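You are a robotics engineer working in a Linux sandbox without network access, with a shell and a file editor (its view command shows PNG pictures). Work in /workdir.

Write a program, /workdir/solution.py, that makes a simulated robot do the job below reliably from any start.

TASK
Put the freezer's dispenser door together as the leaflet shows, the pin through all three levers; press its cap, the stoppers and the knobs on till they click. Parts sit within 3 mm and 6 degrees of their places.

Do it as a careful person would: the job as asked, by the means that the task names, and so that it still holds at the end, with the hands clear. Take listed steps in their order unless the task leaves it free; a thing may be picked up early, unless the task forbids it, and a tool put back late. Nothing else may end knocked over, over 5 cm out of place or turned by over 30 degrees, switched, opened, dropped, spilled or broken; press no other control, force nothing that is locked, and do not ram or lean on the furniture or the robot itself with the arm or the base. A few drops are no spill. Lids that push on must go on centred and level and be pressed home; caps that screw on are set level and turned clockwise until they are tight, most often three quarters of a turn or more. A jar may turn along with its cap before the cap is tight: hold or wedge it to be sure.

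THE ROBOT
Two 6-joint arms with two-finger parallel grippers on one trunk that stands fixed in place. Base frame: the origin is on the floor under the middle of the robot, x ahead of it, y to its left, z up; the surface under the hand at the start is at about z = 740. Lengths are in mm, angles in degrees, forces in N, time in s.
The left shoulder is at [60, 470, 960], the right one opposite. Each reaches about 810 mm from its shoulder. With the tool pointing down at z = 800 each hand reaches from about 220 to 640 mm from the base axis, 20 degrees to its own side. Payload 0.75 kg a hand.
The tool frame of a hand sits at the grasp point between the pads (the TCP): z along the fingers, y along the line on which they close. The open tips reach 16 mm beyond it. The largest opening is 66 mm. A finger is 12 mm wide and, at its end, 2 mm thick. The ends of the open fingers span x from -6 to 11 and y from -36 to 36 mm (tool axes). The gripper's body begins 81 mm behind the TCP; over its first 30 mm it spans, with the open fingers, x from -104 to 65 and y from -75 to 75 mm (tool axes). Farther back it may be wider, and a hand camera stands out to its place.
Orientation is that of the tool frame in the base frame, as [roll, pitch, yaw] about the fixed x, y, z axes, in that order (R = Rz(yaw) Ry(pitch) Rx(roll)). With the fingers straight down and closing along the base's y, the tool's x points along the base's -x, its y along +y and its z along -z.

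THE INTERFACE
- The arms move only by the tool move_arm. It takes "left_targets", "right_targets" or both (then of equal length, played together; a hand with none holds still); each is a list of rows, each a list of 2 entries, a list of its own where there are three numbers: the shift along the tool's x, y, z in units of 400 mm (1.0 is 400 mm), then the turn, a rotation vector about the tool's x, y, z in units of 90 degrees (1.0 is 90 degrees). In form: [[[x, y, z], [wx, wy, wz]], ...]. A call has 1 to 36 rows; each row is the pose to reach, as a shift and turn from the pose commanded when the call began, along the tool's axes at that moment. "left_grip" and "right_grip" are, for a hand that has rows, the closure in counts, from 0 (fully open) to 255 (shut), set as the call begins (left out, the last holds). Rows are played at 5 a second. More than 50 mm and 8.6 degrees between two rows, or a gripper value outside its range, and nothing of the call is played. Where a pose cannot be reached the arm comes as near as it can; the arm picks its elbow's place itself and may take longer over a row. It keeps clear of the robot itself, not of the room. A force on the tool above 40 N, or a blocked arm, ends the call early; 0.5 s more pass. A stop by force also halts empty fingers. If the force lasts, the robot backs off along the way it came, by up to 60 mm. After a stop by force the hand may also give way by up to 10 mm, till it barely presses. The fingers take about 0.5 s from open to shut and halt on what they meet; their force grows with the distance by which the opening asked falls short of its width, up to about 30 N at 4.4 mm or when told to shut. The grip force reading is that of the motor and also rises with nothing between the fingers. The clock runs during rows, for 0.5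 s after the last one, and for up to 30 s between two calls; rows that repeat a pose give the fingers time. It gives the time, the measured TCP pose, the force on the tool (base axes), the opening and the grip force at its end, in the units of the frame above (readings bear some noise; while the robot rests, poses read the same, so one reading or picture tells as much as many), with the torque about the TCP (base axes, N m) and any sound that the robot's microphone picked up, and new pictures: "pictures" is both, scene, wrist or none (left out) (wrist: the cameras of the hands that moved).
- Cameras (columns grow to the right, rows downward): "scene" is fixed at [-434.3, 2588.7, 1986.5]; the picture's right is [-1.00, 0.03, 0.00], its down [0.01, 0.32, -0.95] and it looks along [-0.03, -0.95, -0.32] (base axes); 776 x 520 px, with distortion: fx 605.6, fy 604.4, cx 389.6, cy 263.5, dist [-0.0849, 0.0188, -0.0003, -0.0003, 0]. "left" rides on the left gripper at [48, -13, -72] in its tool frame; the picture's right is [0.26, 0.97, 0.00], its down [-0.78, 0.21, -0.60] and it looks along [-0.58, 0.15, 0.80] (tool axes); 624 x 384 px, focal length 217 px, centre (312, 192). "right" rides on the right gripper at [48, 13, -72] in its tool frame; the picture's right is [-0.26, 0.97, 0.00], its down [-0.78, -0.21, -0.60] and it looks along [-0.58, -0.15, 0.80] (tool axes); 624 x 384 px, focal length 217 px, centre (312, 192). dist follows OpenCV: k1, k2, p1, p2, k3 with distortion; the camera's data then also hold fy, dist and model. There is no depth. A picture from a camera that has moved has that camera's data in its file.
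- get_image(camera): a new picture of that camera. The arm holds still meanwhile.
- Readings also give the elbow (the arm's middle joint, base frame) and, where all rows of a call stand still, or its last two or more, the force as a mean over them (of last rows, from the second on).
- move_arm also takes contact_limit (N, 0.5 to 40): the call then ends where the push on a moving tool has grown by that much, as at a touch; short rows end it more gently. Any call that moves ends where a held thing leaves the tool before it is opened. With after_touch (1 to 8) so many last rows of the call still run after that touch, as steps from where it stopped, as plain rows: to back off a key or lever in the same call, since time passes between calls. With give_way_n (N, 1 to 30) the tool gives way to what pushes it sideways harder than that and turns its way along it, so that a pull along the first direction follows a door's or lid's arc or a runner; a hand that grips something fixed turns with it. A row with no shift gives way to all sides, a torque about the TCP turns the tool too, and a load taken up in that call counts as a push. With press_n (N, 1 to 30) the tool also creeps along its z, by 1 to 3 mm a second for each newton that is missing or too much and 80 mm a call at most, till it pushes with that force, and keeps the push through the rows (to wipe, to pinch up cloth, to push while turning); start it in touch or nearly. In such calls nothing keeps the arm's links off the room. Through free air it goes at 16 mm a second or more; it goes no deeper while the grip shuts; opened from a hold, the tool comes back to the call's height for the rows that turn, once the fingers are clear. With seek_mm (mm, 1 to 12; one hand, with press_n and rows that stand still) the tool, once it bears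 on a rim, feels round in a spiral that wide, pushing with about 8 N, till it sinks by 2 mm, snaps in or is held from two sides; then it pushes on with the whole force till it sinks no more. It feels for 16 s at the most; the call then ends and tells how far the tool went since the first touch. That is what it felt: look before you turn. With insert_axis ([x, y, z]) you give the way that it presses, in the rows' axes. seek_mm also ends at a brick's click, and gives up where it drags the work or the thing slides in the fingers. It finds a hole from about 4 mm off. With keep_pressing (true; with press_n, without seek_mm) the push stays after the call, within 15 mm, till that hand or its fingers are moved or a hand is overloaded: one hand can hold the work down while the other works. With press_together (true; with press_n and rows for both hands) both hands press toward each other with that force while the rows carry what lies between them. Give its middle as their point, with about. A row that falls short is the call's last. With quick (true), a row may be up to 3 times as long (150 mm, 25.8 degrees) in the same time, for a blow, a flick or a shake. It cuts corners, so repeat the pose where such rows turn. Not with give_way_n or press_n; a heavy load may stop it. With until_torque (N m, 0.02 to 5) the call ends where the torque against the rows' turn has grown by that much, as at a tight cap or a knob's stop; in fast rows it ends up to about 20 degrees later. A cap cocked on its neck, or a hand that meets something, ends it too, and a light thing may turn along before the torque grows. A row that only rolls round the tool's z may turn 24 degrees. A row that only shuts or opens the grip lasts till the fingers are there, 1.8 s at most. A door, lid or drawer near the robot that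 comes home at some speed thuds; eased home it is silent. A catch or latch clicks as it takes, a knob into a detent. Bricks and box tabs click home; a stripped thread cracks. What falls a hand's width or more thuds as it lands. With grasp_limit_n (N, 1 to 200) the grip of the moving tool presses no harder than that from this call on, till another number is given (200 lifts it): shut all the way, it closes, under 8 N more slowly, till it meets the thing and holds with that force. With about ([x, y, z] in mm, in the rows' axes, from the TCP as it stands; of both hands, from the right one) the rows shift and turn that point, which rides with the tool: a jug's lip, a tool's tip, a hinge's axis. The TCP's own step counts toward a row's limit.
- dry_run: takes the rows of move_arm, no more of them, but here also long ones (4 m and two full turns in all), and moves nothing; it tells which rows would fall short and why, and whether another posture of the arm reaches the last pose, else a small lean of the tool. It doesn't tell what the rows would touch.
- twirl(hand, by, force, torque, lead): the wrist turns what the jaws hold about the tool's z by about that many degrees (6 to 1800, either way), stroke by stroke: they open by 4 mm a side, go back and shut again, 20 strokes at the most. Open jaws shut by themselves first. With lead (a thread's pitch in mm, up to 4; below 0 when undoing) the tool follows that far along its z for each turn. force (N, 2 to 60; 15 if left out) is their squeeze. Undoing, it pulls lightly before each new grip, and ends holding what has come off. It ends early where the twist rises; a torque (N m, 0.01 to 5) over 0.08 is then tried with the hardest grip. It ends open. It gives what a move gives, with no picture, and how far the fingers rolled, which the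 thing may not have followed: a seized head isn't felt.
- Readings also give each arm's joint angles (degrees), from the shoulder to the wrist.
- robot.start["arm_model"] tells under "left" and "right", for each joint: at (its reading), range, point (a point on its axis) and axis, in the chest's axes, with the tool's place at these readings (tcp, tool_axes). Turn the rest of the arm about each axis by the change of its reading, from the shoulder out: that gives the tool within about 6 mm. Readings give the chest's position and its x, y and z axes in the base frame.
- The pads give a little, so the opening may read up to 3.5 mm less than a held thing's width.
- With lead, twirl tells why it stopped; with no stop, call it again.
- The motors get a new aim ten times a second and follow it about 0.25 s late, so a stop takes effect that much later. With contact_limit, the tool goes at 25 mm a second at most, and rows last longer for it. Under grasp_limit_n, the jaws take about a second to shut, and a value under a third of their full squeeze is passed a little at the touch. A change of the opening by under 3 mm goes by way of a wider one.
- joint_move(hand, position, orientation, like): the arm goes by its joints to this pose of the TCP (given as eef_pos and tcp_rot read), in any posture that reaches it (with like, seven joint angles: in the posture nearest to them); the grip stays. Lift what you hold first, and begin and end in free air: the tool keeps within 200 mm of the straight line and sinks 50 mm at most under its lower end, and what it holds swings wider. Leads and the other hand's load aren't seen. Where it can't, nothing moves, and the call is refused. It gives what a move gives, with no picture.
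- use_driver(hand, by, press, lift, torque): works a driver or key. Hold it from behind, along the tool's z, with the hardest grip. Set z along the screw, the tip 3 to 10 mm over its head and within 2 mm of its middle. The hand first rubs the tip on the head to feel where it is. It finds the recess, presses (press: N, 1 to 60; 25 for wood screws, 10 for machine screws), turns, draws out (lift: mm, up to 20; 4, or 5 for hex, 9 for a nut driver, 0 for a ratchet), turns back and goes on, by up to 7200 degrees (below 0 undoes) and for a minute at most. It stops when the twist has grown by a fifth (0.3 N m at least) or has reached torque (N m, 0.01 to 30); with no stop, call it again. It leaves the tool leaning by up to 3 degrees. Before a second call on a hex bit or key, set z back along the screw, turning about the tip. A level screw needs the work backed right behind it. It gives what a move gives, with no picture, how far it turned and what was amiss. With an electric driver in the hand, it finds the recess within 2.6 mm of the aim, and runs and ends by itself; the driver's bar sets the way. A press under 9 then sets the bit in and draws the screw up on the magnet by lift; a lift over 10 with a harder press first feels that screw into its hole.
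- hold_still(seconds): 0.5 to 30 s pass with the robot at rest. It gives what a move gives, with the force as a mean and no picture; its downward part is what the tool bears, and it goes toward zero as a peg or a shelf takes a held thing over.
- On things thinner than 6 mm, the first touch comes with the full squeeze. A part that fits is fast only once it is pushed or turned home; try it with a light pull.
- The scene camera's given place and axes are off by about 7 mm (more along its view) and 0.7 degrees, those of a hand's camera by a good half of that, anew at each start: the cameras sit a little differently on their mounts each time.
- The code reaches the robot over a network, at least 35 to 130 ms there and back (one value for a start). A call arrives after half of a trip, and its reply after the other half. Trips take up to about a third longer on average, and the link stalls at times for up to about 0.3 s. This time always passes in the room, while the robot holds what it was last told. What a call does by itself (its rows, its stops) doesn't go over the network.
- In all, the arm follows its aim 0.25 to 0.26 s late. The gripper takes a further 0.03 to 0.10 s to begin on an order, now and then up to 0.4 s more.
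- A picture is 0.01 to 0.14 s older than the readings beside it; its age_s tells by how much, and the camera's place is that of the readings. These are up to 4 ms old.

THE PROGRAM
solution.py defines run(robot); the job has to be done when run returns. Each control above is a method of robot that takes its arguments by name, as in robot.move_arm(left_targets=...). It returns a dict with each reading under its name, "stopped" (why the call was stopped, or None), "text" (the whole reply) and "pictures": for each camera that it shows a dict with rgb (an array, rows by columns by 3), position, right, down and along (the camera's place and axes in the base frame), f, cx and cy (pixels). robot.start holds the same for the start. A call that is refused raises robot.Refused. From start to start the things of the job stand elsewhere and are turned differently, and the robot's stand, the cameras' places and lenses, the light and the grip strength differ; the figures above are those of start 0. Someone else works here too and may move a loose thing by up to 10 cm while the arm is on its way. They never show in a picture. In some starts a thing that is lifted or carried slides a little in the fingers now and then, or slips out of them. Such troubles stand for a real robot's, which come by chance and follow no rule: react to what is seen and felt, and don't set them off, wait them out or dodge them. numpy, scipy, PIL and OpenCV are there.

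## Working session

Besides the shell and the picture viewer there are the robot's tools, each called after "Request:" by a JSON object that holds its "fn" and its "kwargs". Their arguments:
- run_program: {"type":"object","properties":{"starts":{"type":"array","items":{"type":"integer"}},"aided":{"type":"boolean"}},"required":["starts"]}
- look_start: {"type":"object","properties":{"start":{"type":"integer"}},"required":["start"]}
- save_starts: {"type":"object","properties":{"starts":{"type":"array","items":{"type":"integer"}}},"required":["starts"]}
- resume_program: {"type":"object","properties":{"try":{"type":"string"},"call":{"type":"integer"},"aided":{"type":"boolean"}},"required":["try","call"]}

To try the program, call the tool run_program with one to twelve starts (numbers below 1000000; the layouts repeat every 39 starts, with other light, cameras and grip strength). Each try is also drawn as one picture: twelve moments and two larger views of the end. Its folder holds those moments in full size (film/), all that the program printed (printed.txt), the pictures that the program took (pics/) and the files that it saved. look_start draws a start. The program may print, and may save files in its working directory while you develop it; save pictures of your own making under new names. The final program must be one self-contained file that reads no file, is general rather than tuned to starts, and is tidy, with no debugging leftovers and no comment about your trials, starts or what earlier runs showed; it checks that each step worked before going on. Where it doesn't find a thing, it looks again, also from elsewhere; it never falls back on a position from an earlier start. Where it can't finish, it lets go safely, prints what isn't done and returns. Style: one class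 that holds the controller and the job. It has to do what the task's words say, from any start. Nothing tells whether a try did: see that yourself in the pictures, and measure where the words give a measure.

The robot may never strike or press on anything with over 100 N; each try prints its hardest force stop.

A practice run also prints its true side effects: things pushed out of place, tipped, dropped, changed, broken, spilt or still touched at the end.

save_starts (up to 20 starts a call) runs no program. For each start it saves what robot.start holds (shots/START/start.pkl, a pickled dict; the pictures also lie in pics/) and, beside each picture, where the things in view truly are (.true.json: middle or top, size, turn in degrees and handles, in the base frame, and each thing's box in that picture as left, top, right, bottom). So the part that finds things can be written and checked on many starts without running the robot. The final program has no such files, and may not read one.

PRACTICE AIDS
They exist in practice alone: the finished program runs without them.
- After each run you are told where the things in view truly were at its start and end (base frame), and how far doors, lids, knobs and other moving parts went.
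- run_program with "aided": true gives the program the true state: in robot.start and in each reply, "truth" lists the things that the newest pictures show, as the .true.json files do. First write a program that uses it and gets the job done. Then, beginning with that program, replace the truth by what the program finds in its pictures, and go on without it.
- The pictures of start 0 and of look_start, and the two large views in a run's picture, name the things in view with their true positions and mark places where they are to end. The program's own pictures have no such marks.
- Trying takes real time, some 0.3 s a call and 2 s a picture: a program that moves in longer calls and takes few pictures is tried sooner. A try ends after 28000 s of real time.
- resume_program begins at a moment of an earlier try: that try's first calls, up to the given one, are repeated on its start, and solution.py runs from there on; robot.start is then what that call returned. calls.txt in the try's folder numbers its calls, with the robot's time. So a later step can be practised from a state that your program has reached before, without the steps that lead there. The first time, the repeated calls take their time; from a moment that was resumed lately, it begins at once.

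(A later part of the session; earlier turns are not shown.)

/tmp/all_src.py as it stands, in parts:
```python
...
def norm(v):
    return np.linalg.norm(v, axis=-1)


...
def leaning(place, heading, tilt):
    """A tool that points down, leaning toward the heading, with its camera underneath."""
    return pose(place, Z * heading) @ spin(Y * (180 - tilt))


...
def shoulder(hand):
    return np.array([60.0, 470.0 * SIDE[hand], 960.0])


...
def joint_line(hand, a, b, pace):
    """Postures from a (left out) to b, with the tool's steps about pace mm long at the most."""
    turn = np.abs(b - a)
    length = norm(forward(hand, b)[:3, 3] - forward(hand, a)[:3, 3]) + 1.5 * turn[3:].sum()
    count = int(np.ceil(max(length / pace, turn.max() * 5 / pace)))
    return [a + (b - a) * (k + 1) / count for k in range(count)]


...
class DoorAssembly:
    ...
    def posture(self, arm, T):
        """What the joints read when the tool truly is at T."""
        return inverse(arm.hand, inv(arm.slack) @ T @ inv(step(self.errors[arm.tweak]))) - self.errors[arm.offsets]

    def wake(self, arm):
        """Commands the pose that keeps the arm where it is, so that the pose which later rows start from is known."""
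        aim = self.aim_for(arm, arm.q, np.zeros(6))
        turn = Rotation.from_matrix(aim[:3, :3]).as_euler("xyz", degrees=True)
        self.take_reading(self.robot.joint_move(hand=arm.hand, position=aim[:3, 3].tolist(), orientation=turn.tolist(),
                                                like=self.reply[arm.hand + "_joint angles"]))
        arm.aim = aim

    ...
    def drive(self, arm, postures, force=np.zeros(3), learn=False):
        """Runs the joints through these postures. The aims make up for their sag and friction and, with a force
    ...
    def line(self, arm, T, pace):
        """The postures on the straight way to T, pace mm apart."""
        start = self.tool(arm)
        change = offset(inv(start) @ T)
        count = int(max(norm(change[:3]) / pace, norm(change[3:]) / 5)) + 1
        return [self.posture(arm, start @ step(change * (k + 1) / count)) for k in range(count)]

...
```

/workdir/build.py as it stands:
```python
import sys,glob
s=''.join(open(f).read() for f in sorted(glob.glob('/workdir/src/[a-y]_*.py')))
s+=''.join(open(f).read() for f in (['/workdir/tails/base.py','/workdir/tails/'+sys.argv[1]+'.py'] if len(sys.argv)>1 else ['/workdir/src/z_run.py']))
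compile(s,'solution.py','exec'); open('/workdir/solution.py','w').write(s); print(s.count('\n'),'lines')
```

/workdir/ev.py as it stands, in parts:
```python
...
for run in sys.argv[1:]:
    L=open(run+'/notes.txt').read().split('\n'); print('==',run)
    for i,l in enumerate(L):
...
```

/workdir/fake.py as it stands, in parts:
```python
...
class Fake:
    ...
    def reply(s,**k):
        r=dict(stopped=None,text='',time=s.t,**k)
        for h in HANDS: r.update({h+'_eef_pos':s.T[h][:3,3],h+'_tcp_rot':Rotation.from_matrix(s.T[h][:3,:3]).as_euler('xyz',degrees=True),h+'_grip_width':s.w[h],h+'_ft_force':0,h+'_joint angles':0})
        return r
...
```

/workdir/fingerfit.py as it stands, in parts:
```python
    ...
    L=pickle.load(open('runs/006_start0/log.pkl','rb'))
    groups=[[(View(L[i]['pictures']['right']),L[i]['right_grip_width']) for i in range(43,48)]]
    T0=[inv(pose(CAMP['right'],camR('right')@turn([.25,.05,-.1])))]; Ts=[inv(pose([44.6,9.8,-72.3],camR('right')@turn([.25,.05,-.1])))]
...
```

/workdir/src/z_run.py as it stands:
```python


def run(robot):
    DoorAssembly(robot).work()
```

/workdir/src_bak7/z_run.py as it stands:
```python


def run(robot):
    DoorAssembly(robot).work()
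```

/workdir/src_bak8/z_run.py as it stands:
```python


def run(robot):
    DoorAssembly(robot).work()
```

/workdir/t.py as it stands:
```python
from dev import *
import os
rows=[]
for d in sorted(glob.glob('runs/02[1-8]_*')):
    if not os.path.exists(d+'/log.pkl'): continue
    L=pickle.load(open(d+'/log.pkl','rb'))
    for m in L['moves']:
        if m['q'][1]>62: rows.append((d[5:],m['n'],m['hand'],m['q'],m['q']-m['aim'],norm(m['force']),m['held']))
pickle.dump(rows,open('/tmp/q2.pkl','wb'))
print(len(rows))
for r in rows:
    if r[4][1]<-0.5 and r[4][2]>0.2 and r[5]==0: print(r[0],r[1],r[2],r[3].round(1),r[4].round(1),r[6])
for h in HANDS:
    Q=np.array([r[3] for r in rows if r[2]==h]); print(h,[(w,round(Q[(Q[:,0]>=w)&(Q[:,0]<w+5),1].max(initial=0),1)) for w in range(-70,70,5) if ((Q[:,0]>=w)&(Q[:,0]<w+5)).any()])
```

```bash
cd /workdir && export OMP_NUM_THREADS=1; sed -i "s/norm(m\['force'\])/0 if m['force'] is None else norm(m['force'])/" t.py; python t.py 2>&1 | sed 's/np.float64//g' | cut -c1-600
```

```text
522
023_start54 66 right [ 30.3  68.   41.8  54.5  39.1 106.3] [-1.7 -1.8  0.3  1.5  0.4  0.3] False
023_start54 154 right [ 29.9  62.3  47.8  51.3  39.6 105.8] [-1.9 -1.8  1.2 -0.1 -0.1 -0.6] False
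023_start54 155 right [ 30.3  63.9  47.   51.2  38.7 106.4] [-1.5 -1.1  0.5 -0.  -1.  -0.2] False
023_start54 158 right [ 30.8  68.5  39.4  47.9  41.  110.6] [-2.3 -1.4  0.7 -0.6  0.3  0.2] False
023_start54 162 right [ 30.7  68.4  39.7  48.8  40.7 109.8] [-2.7 -1.4  0.8  0.   0.5 -0.3] False
023_start54 163 right [ 30.8  68.5  39.4  48.   40.7 110.2] [-2.7 -1.4  0.5 -0.7  0.6  0.1] False
023_start65 83 left [-29.3  68.1  38.9 -59.3  46.9  90.4] [ 0.4 -1.6  1.1  0.1 -0.1  0.7] False
023_start65 84 left [-29.3  68.1  38.9 -59.1  46.7  90.1] [ 0.  -1.8  1.2  0.3 -0.3  0.5] False
023_start65 85 left [-29.3  68.   38.8 -59.3  47.   90. ] [ 0.1 -1.8  1.2 -0.  -0.1  0.5] False
023_start65 86 left [-29.3  67.9  38.2 -58.6  47.6  89.2] [ 0.1 -2.   0.6  0.6  0.4 -0.2] False
023_start65 87 left [-29.3  68.3  40.1 -59.3  46.8  89.9] [ 0.1 -1.6  1.2 -0.  -0.2  0.4] False
023_start65 88 left [-29.3  68.   39.3 -59.2  46.9  89.8] [ 0.1 -1.8  1.7  0.1 -0.2  0.3] False
023_start65 89 left [-29.3  67.9  38.7 -59.   47.1  89.6] [ 0.1 -1.9  1.3  0.2 -0.   0.2] False
023_start65 90 left [-29.3  68.   39.1 -59.2  47.   89.9] [ 0.1 -1.9  1.7  0.  -0.2  0.5] False
023_start65 136 left [ -30.3   67.9   38.5  -49.9   46.9 -104. ] [ 0.3 -1.9  1.7  0.2 -0.1 -0. ] False
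023_start65 137 left [ -30.3   67.8   38.   -49.9   46.8 -103.9] [-0.4 -2.   1.3  0.2 -0.3  0.1] False
023_start65 138 left [ -30.2   68.1   38.7  -50.    46.7 -103.4] [-0.4 -1.7  0.8  0.  -0.5  0.6] False
023_start65 139 left [ -30.1   67.8   37.7  -50.    47.3 -103.6] [-0.3 -2.   1.1  0.   0.2  0.5] False
023_start65 140 left [ -30.1   68.    38.3  -50.2   47.2 -103.4] [ 0.4 -1.8  0.5 -0.2  0.   0.8] False
023_start65 141 left [ -30.1   67.9   37.8  -49.8   47.3 -104. ] [ 0.4 -2.   1.1  0.2  0.1  0.3] False
023_start65 142 left [ -30.2   68.    38.4  -49.6   47.  -103.9] [ 0.4 -1.8  0.7  0.3 -0.1  0.3] False
023_start65 143 left [ -30.2   67.9   37.8  -49.6   46.7 -104. ] [-0.  -1.9  1.1  0.3 -0.4  0.2] False
023_start65 194 left [-30.9  68.2  38.1 -51.8  45.5  87. ] [ 0.7 -1.6  1.4  0.4 -0.4  0.2] False
023_start65 195 left [-31.   67.9  37.2 -51.7  46.1  86.7] [-0.2 -1.9  0.6  0.6  0.2 -0.1] False
023_start65 196 left [-30.9  68.1  38.2 -52.4  45.6  87.3] [-0.1 -1.8  0.7 -0.1 -0.3  0.5] False
023_start65 197 left [-30.9  67.9  36.8 -51.9  45.9  86.5] [-0.1 -1.9  0.3  0.3  0.  -0.2] False
023_start65 198 left [-30.9  68.1  38.5 -52.3  45.3  87.2] [-0.1 -1.7  1.  -0.  -0.6  0.4] False
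023_start65 199 left [-30.8  68.   37.6 -52.   45.9  86.9] [-0.1 -1.8  1.1  0.2 -0.1  0.2] False
023_start65 200 left [-30.8  67.8  38.  -52.1  46.   86.9] [-0.1 -2.   1.   0.1  0.1  0.2] False
023_start65 201 left [-30.8  67.9  37.7 -52.1  45.6  87. ] [-0.1 -1.9  1.2  0.  -0.3  0.3] False
023_start67 124 right [  38.5   63.9   42.8    4.9   29.6 -166.7] [ 0.2 -0.6  0.8  0.1  0.1  0.4] False
023_start67 125 right [  38.5   64.1   42.5    4.9   29.6 -166.7] [ 0.2 -0.5  0.7  0.2  0.1  0.3] False
023_start89 148 right [ 31.1  68.1  35.2  33.6  62.6 -51. ] [-0.8 -1.2  0.3  1.  -0.1  0.3] False
024_start81 273 left [-58.1  65.7  17.9  17.4  62.2 -29.4] [-0.7 -1.2  5.6  0.1 -2.7 -0.8] True
027_start104 77 left [-33.3  67.3  33.4 -47.5  39.   64.8] [ 0.3 -0.7  1.5  0.3 -0.4  0.1] True
027_start104 312 left [-31.   67.5  36.2 -36.1  49.7  67.8] [ 0.5 -0.9  2.   0.  -0.3  0.8] False
027_start104 313 left [-31.1  67.6  35.4 -36.3  50.   67.6] [ 0.5 -1.3  1.3 -0.2 -0.1  0.7] False
028_start143 67 left [-32.8  66.4  30.4 -48.1  42.8  65.5] [-0.  -1.1  1.   0.5  0.1 -0.2] True
028_start143 68 left [-32.8  66.3  30.2 -48.2  43.1  66. ] [-0.  -1.7  1.   0.4  0.4  0.2] True
028_start143 70 left [-32.8  66.9  32.1 -49.   41.3  67. ] [-0.  -2.1  2.8 -0.5 -0.4  1.3] True
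028_start143 71 left [-32.8  66.5  31.4 -48.4  41.7  66.4] [-0.1 -2.9  2.3  0.  -0.1  0.8] True
028_start143 72 left [-32.8  66.5  30.2 -48.3  41.6  66.2] [-0.  -3.3  1.4  0.1 -0.2  0.7] True
028_start143 140 left [-32.7  66.7  31.  -48.4  42.7  67. ] [ 0.3 -0.6  1.1  0.3  0.2  0.2] True
028_start143 142 left [-32.7  66.7  31.7 -48.7  41.7  67.5] [-0.  -1.7  1.7  0.1  0.1  0.6] True
028_start143 143 left [-32.7  66.7  31.  -48.7  41.7  67.1] [ 0.4 -2.1  1.1  0.1  0.2  0.3] True
left [(-70, (63.2)), (-65, (69.8)), (-60, (67.0)), (-45, (66.5)), (-40, (70.4)), (-35, (70.8)), (-30, (68.3)), (-25, (62.4))]
right [(-15, (62.0)), (5, (63.0)), (10, (67.3)), (15, (65.3)), (20, (68.4)), (25, (69.9)), (30, (70.2)), (35, (69.8)), (40, (68.6)), (50, (62.7)), (60, (65.7)), (65, (68.3))]
```

```bash
cd /workdir && export OMP_NUM_THREADS=1; cat > t.py <<'EOF'
from dev import *
rows=pickle.load(open('/tmp/q2.pkl','rb'))
im=np.full((640,1260,3),255,np.uint8)
for r in rows:
    q=r[3]; d=r[4][1]; col=(0,0,255) if d<-.5 else (0,160,255) if d<.3 else (0,160,0)
    y=int(600-(q[1]-62)*60)
    cv2.circle(im,(int(20+(q[2]-15)*12),y),3,col,-1 if r[2]=='left' else 1)
    cv2.circle(im,(int(680+abs(q[0])*8),y),3,col,-1 if r[2]=='left' else 1)
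for v in range(62,72): cv2.putText(im,str(v),(0,600-(v-62)*60),0,.4,(0,0,0)); cv2.line(im,(20,600-(v-62)*60),(1260,600-(v-62)*60),(220,220,220))
for v in range(15,66,5): cv2.putText(im,str(v),(20+(v-15)*12,630),0,.4,(0,0,0))
for v in range(0,71,10): cv2.putText(im,str(v),(680+v*8,630),0,.4,(0,0,0))
cv2.imwrite('m.png',im)
L=pickle.load(open('runs/028_start143/log.pkl','rb'))
for n,_,r in L['log']:
    if 65<=n<=73 or 207<=n<=210: print(n,r['left_joint angles'],r['left_ft_force'],r['left_ft_torque'],r['left_elbow'])
EOF
python t.py; python - <<'EOF'
import pickle
S=pickle.load(open('/workdir/shots/26/start.pkl','rb'))
for j in S['arm_model']['left'] if isinstance(S['arm_model']['left'],list) else S['arm_model']['left'].items(): print(j)
EOF
```

```text
65 [32.8, 64.6, 0.0, 31.0, 48.1, 45.9, -66.1] [-11.9, 7.7, 0.2] [0.01, 0.0, -0.1] [308.4, 306.4, 1035.4]
66 [32.8, 64.7, 0.0, 29.9, 47.7, 46.1, -65.6] [-0.4, -0.9, -4.3] [0.03, -0.12, 0.02] [309.2, 312.1, 1035.0]
67 [32.8, 66.5, 0.0, 30.3, 47.9, 42.9, -65.4] [-15.2, 9.1, 5.3] [0.1, 0.08, -0.04] [311.3, 308.8, 1026.3]
68 [32.8, 66.4, 0.0, 30.1, 48.0, 43.1, -65.9] [-23.7, 14.2, 8.1] [0.01, -0.03, 0.02] [310.5, 308.9, 1026.7]
69 [32.8, 66.2, 0.0, 28.9, 47.6, 43.8, -65.0] [4.4, -1.9, -0.2] [0.08, 0.04, -0.06] [312.2, 307.0, 1027.1]
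70 [32.8, 66.8, 0.0, 32.3, 49.0, 41.3, -67.0] [-25.6, 14.9, 6.9] [-0.05, -0.04, 0.02] [315.5, 308.9, 1022.3]
71 [32.8, 66.6, 0.0, 31.2, 48.2, 41.8, -66.3] [-31.6, 19.0, 9.4] [0.0, -0.07, 0.02] [313.8, 311.1, 1026.9]
72 [32.8, 66.6, 0.0, 30.0, 48.1, 41.7, -66.1] [-18.1, 11.0, 10.0] [0.1, 0.07, -0.06] [310.8, 309.4, 1023.5]
73 [32.8, 66.5, 0.0, 30.1, 47.6, 42.0, -65.6] [4.0, -1.7, -0.9] [-0.03, 0.14, 0.04] [312.5, 306.7, 1025.4]
207 [33.3, 61.6, 0.0, 37.2, 49.9, 40.5, -65.5] [2.5, -2.4, -4.7] [0.03, 0.02, -0.07] [304.2, 310.0, 1047.9]
208 [33.3, 65.8, 0.0, 36.6, 49.0, 38.1, -64.7] [-11.4, 6.7, 0.5] [0.03, 0.01, -0.05] [309.0, 307.7, 1030.0]
209 [33.2, 67.5, 0.0, 36.2, 49.0, 37.8, -64.2] [-10.9, 7.3, 0.8] [-0.05, -0.07, 0.02] [311.7, 307.8, 1021.1]
210 [33.2, 67.5, 0.0, 36.3, 49.2, 37.4, -64.3] [12.8, -7.7, -5.8] [-0.04, 0.13, -0.03] [311.7, 307.8, 1021.1]
('at', [52.68, 20.84, 0.0, 71.26, 0.03, 89.23, 52.42])
('range', [[-175.0, 175.0], [-104.0, 70.0], [0.0, 0.0], [2.0, 178.0], [-175.0, 175.0], [-105.0, 126.0], [-175.0, 175.0]])
('point', [[60.0, 470.0, -48.0], [60.0, 470.0, 0.0], [60.0, 470.0, 0.0], [158.4, 340.9, 259.2], [279.6, 181.9, 251.9], [340.2, 102.4, 248.2], [338.7, 104.3, 143.5]])
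('axis', [[0.0, 0.0, -1.0], [0.7953, 0.6062, 0.0], [0.0, 0.0, 0.0], [0.7953, 0.6062, 0.0], [-0.6058, 0.7948, 0.0366], [0.7953, 0.6062, -0.0005], [0.0144, -0.0181, 0.9997]])
('slides', [False, False, False, False, False, False, False])
('tcp', [337.4, 106.0, 48.5])
('tool_axes', [[-0.9999, 0.0037, 0.0137], [0.004, 0.9998, 0.0181], [-0.0136, 0.0181, -0.9997]])
```

View /workdir/m.png

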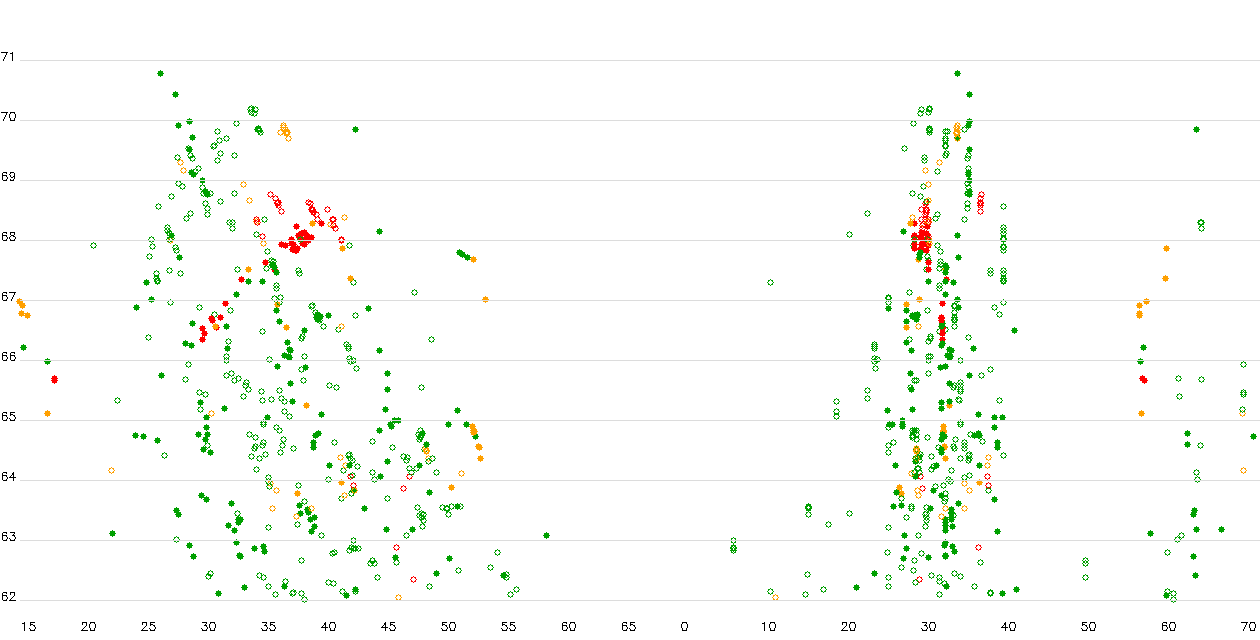

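```bash
cd /workdir && ls runs/028_start143/film/ && python - <<'EOF'
import cv2,glob,numpy as np
f=sorted(glob.glob('/workdir/runs/028_start143/film/*'))
a=cv2.imread('/workdir/shots/26/pics/000_scene.png') if glob.glob('/workdir/shots/26/pics/000_scene.png') else cv2.imread(glob.glob('/workdir/shots/26/**/*scene*.png',recursive=True)[0])
ims=[a]+[cv2.imread(x) for x in f[2:5]]
ims=[cv2.resize(cv2.resize(i,(776,520))[150:450,0:450],None,fx=1.6,fy=1.6,interpolation=cv2.INTER_CUBIC) for i in ims]
cv2.imwrite('/workdir/m.png',np.vstack([np.hstack(ims[:2]),np.hstack(ims[2:])]))
EOF
```

```text
00_0s.png
01_34s.png
02_109s.png
03_189s.png
04_301s.png
05_467s.png
06_752s.png
07_1054s.png
08_1301s.png
09_1520s.png
10_1880s.png
11_2173s.png
```

View /workdir/m.png

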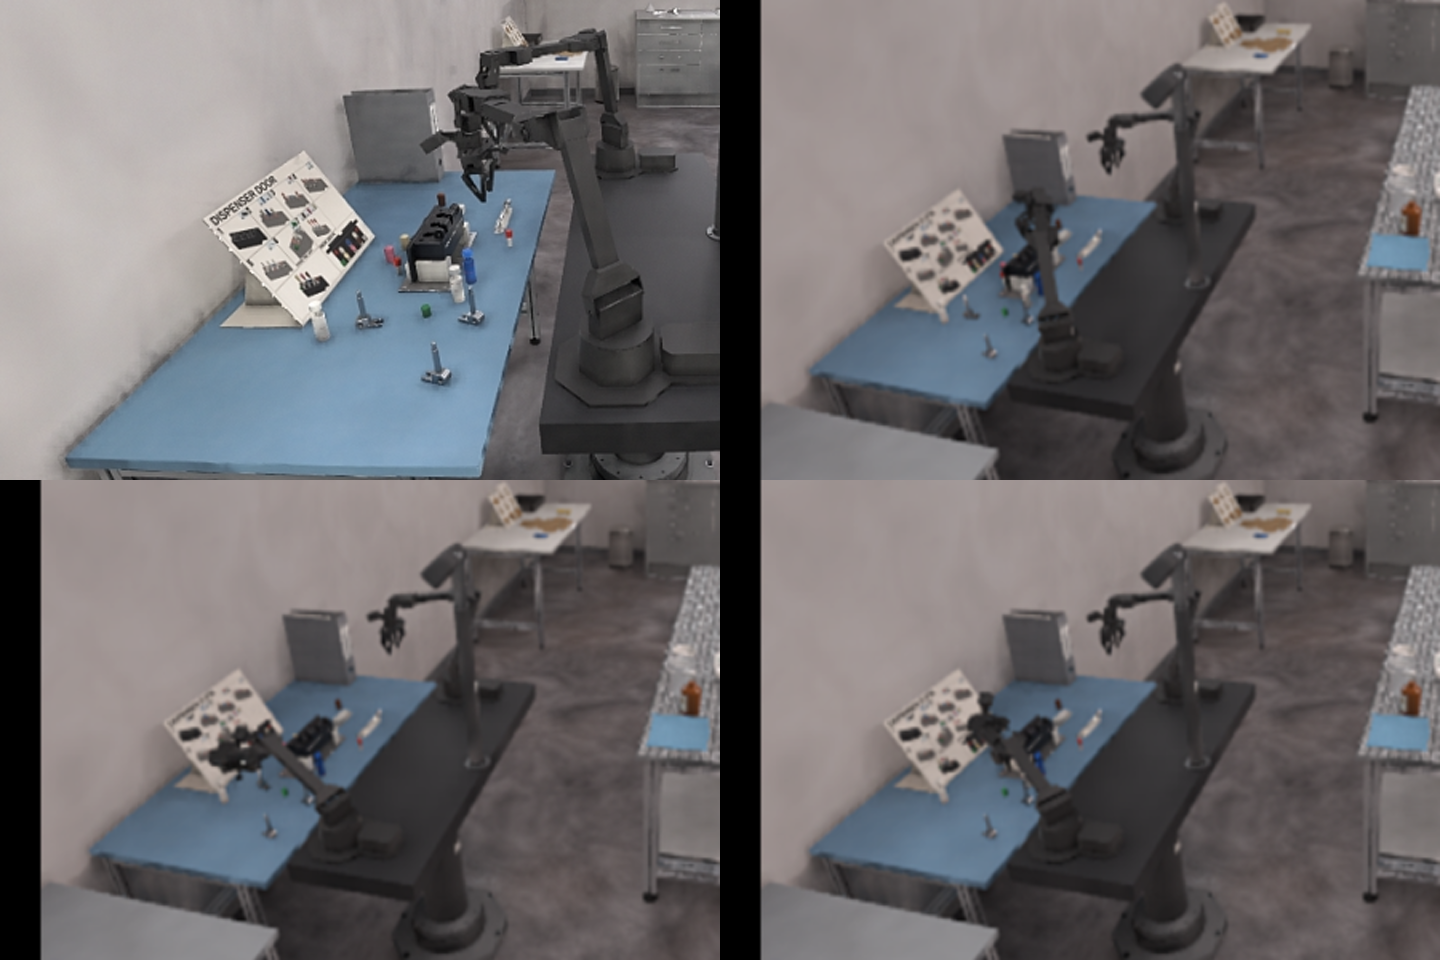

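```bash
cd /workdir && cat > tails/probe.py <<'EOF'
def main(j):
    for arm in j.arms: j.wake(arm)
    arm = j.left
    j.drive(j.right, joint_line('right', j.right.q, j.posture(j.right, leaning(shoulder('right') + (270, 30, 60), 0, 10)), 35))
    for q3 in (24, 31):
        out = []
        for w in (-22, -27, -30, -33, -37):
            up = np.array([w, 58., q3, 0, 8, 0])
            j.drive(arm, joint_line('left', arm.q, up, 35))
            ok = j.drive(arm, joint_line('left', arm.q, up + (0, 10.5, 0, 0, 0, 0), 20))
            out.append('%d: %.1f/%.1f F%.0f%s' % (w, arm.q[1], arm.q[2], norm(j.reply['left_ft_force']), '' if ok else 'STOP'))
            j.drive(arm, joint_line('left', arm.q, up, 35))
        print(q3, *out)
EOF
python build.py probe
```

```text
2046 lines
```

Request:
{"fn": "run_program", "kwargs": {"starts": [143,136], "aided": true}}

```text
start 143: the program ran to its end; ended at 71 s after 36 calls; force stops 4, the hardest at 40 N; side effects: none; picture: runs/029_start143/film.png
truly, at the start (base frame, mm): draw valve middle [424.0, 134.0, 784.0], turned 135.0 degrees; draw lever middle [377.0, 215.0, 785.0], turned -110.0 degrees; twist valve middle [414.0, 55.0, 784.0], turned -159.0 degrees; draw lever middle [402.0, 400.0, 785.0], turned -106.0 degrees; draw valve middle [680.0, 276.0, 784.0], turned -165.0 degrees; draw lever middle [597.0, 230.0, 785.0], turned 99.0 degrees; pivot pin middle [396.0, -276.0, 762.0], turned 0.0 degrees; lever knob middle [651.0, -50.0, 761.0], turned 55.0 degrees; lever knob middle [612.0, -397.0, 761.0], turned 18.0 degrees; prime stopper middle [349.0, -124.0, 764.0], turned 151.0 degrees; pin cap middle [482.0, 192.0, 752.0], turned 92.0 degrees; dispenser door middle [519.0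, -50.0, 809.0], turned -90.0 degrees
truly, at the end (base frame, mm): draw valve middle [424.0, 134.0, 784.0], turned 135.0 degrees; draw lever middle [377.0, 215.0, 785.0], turned -110.0 degrees; twist valve middle [414.0, 55.0, 784.0], turned -159.0 degrees; draw lever middle [402.0, 400.0, 785.0], turned -106.0 degrees; draw valve middle [680.0, 276.0, 784.0], turned -165.0 degrees; draw lever middle [597.0, 230.0, 785.0], turned 99.0 degrees; pivot pin middle [396.0, -276.0, 762.0], turned 0.0 degrees; lever knob middle [612.0, -397.0, 761.0], turned 18.0 degrees; prime stopper middle [349.0, -124.0, 764.0], turned 151.0 degrees; pin cap middle [482.0, 192.0, 752.0], turned 92.0 degrees; leaflet middle [841.0, 30.0, 873.0], turned -90.0 degrees; dispenser door middle [519.0, -50.0, 809.0], turned -90.0 degrees
24 -22: 63.0/24.2 F11STOP -27: 64.6/25.7 F20 -30: 63.8/23.7 F3STOP -33: 65.0/24.9 F21 -37: 62.3/20.2 F2STOP
31 -22: 66.7/35.6 F7 -27: 67.0/35.5 F3 -30: 66.5/36.7 F14 -33: 67.0/35.5 F5 -37: 66.0/37.0 F2
calls 36 pics 0 cpu 0

start 136: the program ran to its end; ended at 71 s after 33 calls; force stops 0; side effects: none; picture: runs/029_start136/film.png
truly, at the start (base frame, mm): draw valve middle [453.0, 298.0, 784.0], turned -144.0 degrees; draw lever middle [606.0, 234.0, 785.0], turned -69.0 degrees; twist valve middle [630.0, 91.0, 784.0], turned -25.0 degrees; draw lever middle [522.0, 256.0, 785.0], turned 4.0 degrees; draw valve middle [369.0, 46.0, 784.0], turned 160.0 degrees; draw lever middle [662.0, 19.0, 785.0], turned -138.0 degrees; pivot pin middle [395.0, -326.0, 762.0], turned 0.0 degrees; lever knob middle [678.0, -171.0, 761.0], turned 45.0 degrees; lever knob middle [651.0, -56.0, 761.0], turned -42.0 degrees; lever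 knob middle [570.0, -463.0, 761.0], turned 112.0 degrees; prime stopper middle [355.0, -107.0, 764.0], turned 150.0 degrees; prime stopper middle [605.0, -267.0, 764.0], turned -27.0 degrees; pin cap middle [376.0, 103.0, 752.0], turned 70.0 degrees; dispenser door middle [519.0, -100.0, 809.0], turned -90.0 degrees
truly, at the end (base frame, mm): draw valve middle [453.0, 298.0, 784.0], turned -144.0 degrees; draw lever middle [606.0, 234.0, 785.0], turned -69.0 degrees; twist valve middle [630.0, 91.0, 784.0], turned -25.0 degrees; draw lever middle [522.0, 256.0, 785.0], turned 4.0 degrees; draw valve middle [369.0, 46.0, 784.0], turned 160.0 degrees; draw lever middle [662.0, 19.0, 785.0], turned -138.0 degrees; pivot pin middle [395.0, -326.0, 762.0], turned 0.0 degrees; lever knob middle [678.0, -171.0, 761.0], turned 45.0 degrees; lever knob middle [651.0, -56.0, 761.0], turned -42.0 degrees; lever knob middle [570.0, -463.0, 761.0], turned 112.0 degrees; prime stopper middle [355.0, -107.0, 764.0], turned 150.0 degrees; pin cap middle [376.0, 103.0, 752.0], turned 70.0 degrees; leaflet middle [845.0, -101.0, 873.0], turned -94.0 degrees; dispenser door middle [519.0, -100.0, 809.0], turned -90.0 degrees
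24 -22: 68.2/25.4 F7 -27: 67.7/25.6 F6 -30: 68.9/23.4 F4 -33: 69.0/24.0 F12 -37: 67.9/25.3 F5
31 -22: 68.6/30.6 F6 -27: 68.7/30.7 F3 -30: 67.8/32.8 F5 -33: 68.4/31.1 F2 -37: 68.0/31.4 F2
calls 33 pics 0 cpu 0
```

```bash
cd /workdir && export OMP_NUM_THREADS=1; cat > slips.py <<'EOF'
from dev import *
for run in sys.argv[1:]:
    d=glob.glob('runs/*'+run)[0]; L=pickle.load(open(d+'/log.pkl','rb')); R={n:r for n,_,r in L['log']}; N=open(d+'/notes.txt').read().split('\n'); print(run)
    for k,l in enumerate(N):
        if 'RECOVER' in l:
            n=int(l[1:l.index(']')]); print('  ',[x[:75] for x in N[max(0,k-3):k+1]],[(R[m]['left_grip_width'],R[m]['right_grip_width']) for m in range(n-2,n+1)])
        if 'FOUND' in l: print('  ',l[:6],l[l.index('crad'):][:330])
        if 'STROKE' in l: print('  ',l)
    print('  ',[l[:40] for l in open(d+'/texts.txt') if 'heard' in l and 'snap' not in l])
EOF
python slips.py 028_start137 028_start140; for s in 136 137 138 139 140 141 142 143; do echo $s $(stat -c %y runs/028_start$s/film.png | cut -c12-19); done
```

```text
028_start137
   [53] F crad(339,-236) valv(544,220) valv(332,98) valv(606,-17) stop(437,-304) stop(756,-271) pin(340,-128) cap(621,188) knob(577,-216) knob(548,-277) knob(578,-346) leve(507,350) leve(652,372) leve(440,285)
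   ['[123] PLAN white right 3.01 [605.8 -16.5] tilt 39.99 lean 0.14 head 40.01 g', '[126] fit white 0.6 140.22 0.81 [ 0.2  0.4 -0.6 -0.2  0.2  0. ]', '[132] GRIP 22.2 [-0.5 -0.2  0.2  0.1 -0.2 -0.2] [-0.2, 0.1, 0.0] [39.7 59.9', '[134] RECOVER'] [(34.4, 22.2), (34.4, 0.0), (34.4, 0.0)]
   [168]  crad(339,-236) valv(605,-10L) stop(436,-303) stop(757,-270) pin(339,-128) cap(620,188) knob(577,-216) knob(548,-278) knob(578,-346) leve(507,350) leve(652,372) leve(439,285)
   [168] STROKE [36.8 36.8  0. ] 14 7.47
136 00:00:00
137 00:00:00
138 00:00:00
139 00:00:00
140 00:00:00
141 00:00:00
142 00:00:00
143 00:00:00Traceback (most recent call last):
  File "/workdir/slips.py", line 6, in <module>
    n=int(l[1:l.index(']')]); print('  ',[x[:75] for x in N[max(0,k-3):k+1]],[(R[m]['left_grip_width'],R[m]['right_grip_width']) for m in range(n-2,n+1)])
                                                                               ~~~~^^^^^^^^^^^^^^^^^^^
KeyError: 'left_grip_width'
```

```bash
cd /workdir && ls && wc -l src/*.py
```

```text
__pycache__
allp.pkl
ba0.pkl
ba0.py
blk.py
blk2.py
blk3.py
blk4.py
build.py
cal.pkl
cal2.pkl
cov.py
crop.py
cs.py
cv.py
cv2_.py
dev.py
df.py
doorfit.pkl
doorfit.py
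dp.pkl
dump.py
ed.py
ev.py
fake.py
ff.py
fingerfit.py
fl.py
fp.pkl
fr.py
ft.py
fv.py
gm.py
hc.py
hc2.py
hf.py
hg.py
hg2.py
hg3.py
hold.py
hs.py
hs2.py
kin0.py
kin1.py
lag.py
lay.png
lay.py
lb.py
lib.py
m.png
m0.png
m1.png
m2.png
maps
mask_left.png
mask_right.png
mj.py
mont.py
mv.py
mv2.py
p0.txt
p1.txt
partfit.py
pics
plan0.py
plan1.py
plot.py
pt.py
runs
shots
slips.py
solution.py
src
src_bak1
src_bak2
src_bak3
src_bak4
src_bak5
src_bak6
src_bak7
src_bak8
start0
sv.py
sw.py
sx.py
t.py
tab.py
tails
tb.py
v
vis.py
zc.py
   167 src/a_geo.py
   114 src/b_shape.py
   244 src/c_parts.py
   275 src/d_see.py
   314 src/e_move.py
   157 src/f_find.py
   186 src/g_plan.py
   298 src/h_skill.py
   125 src/i_job.py
    49 src/j_main.py
     4 src/z_run.py
  1933 total
```

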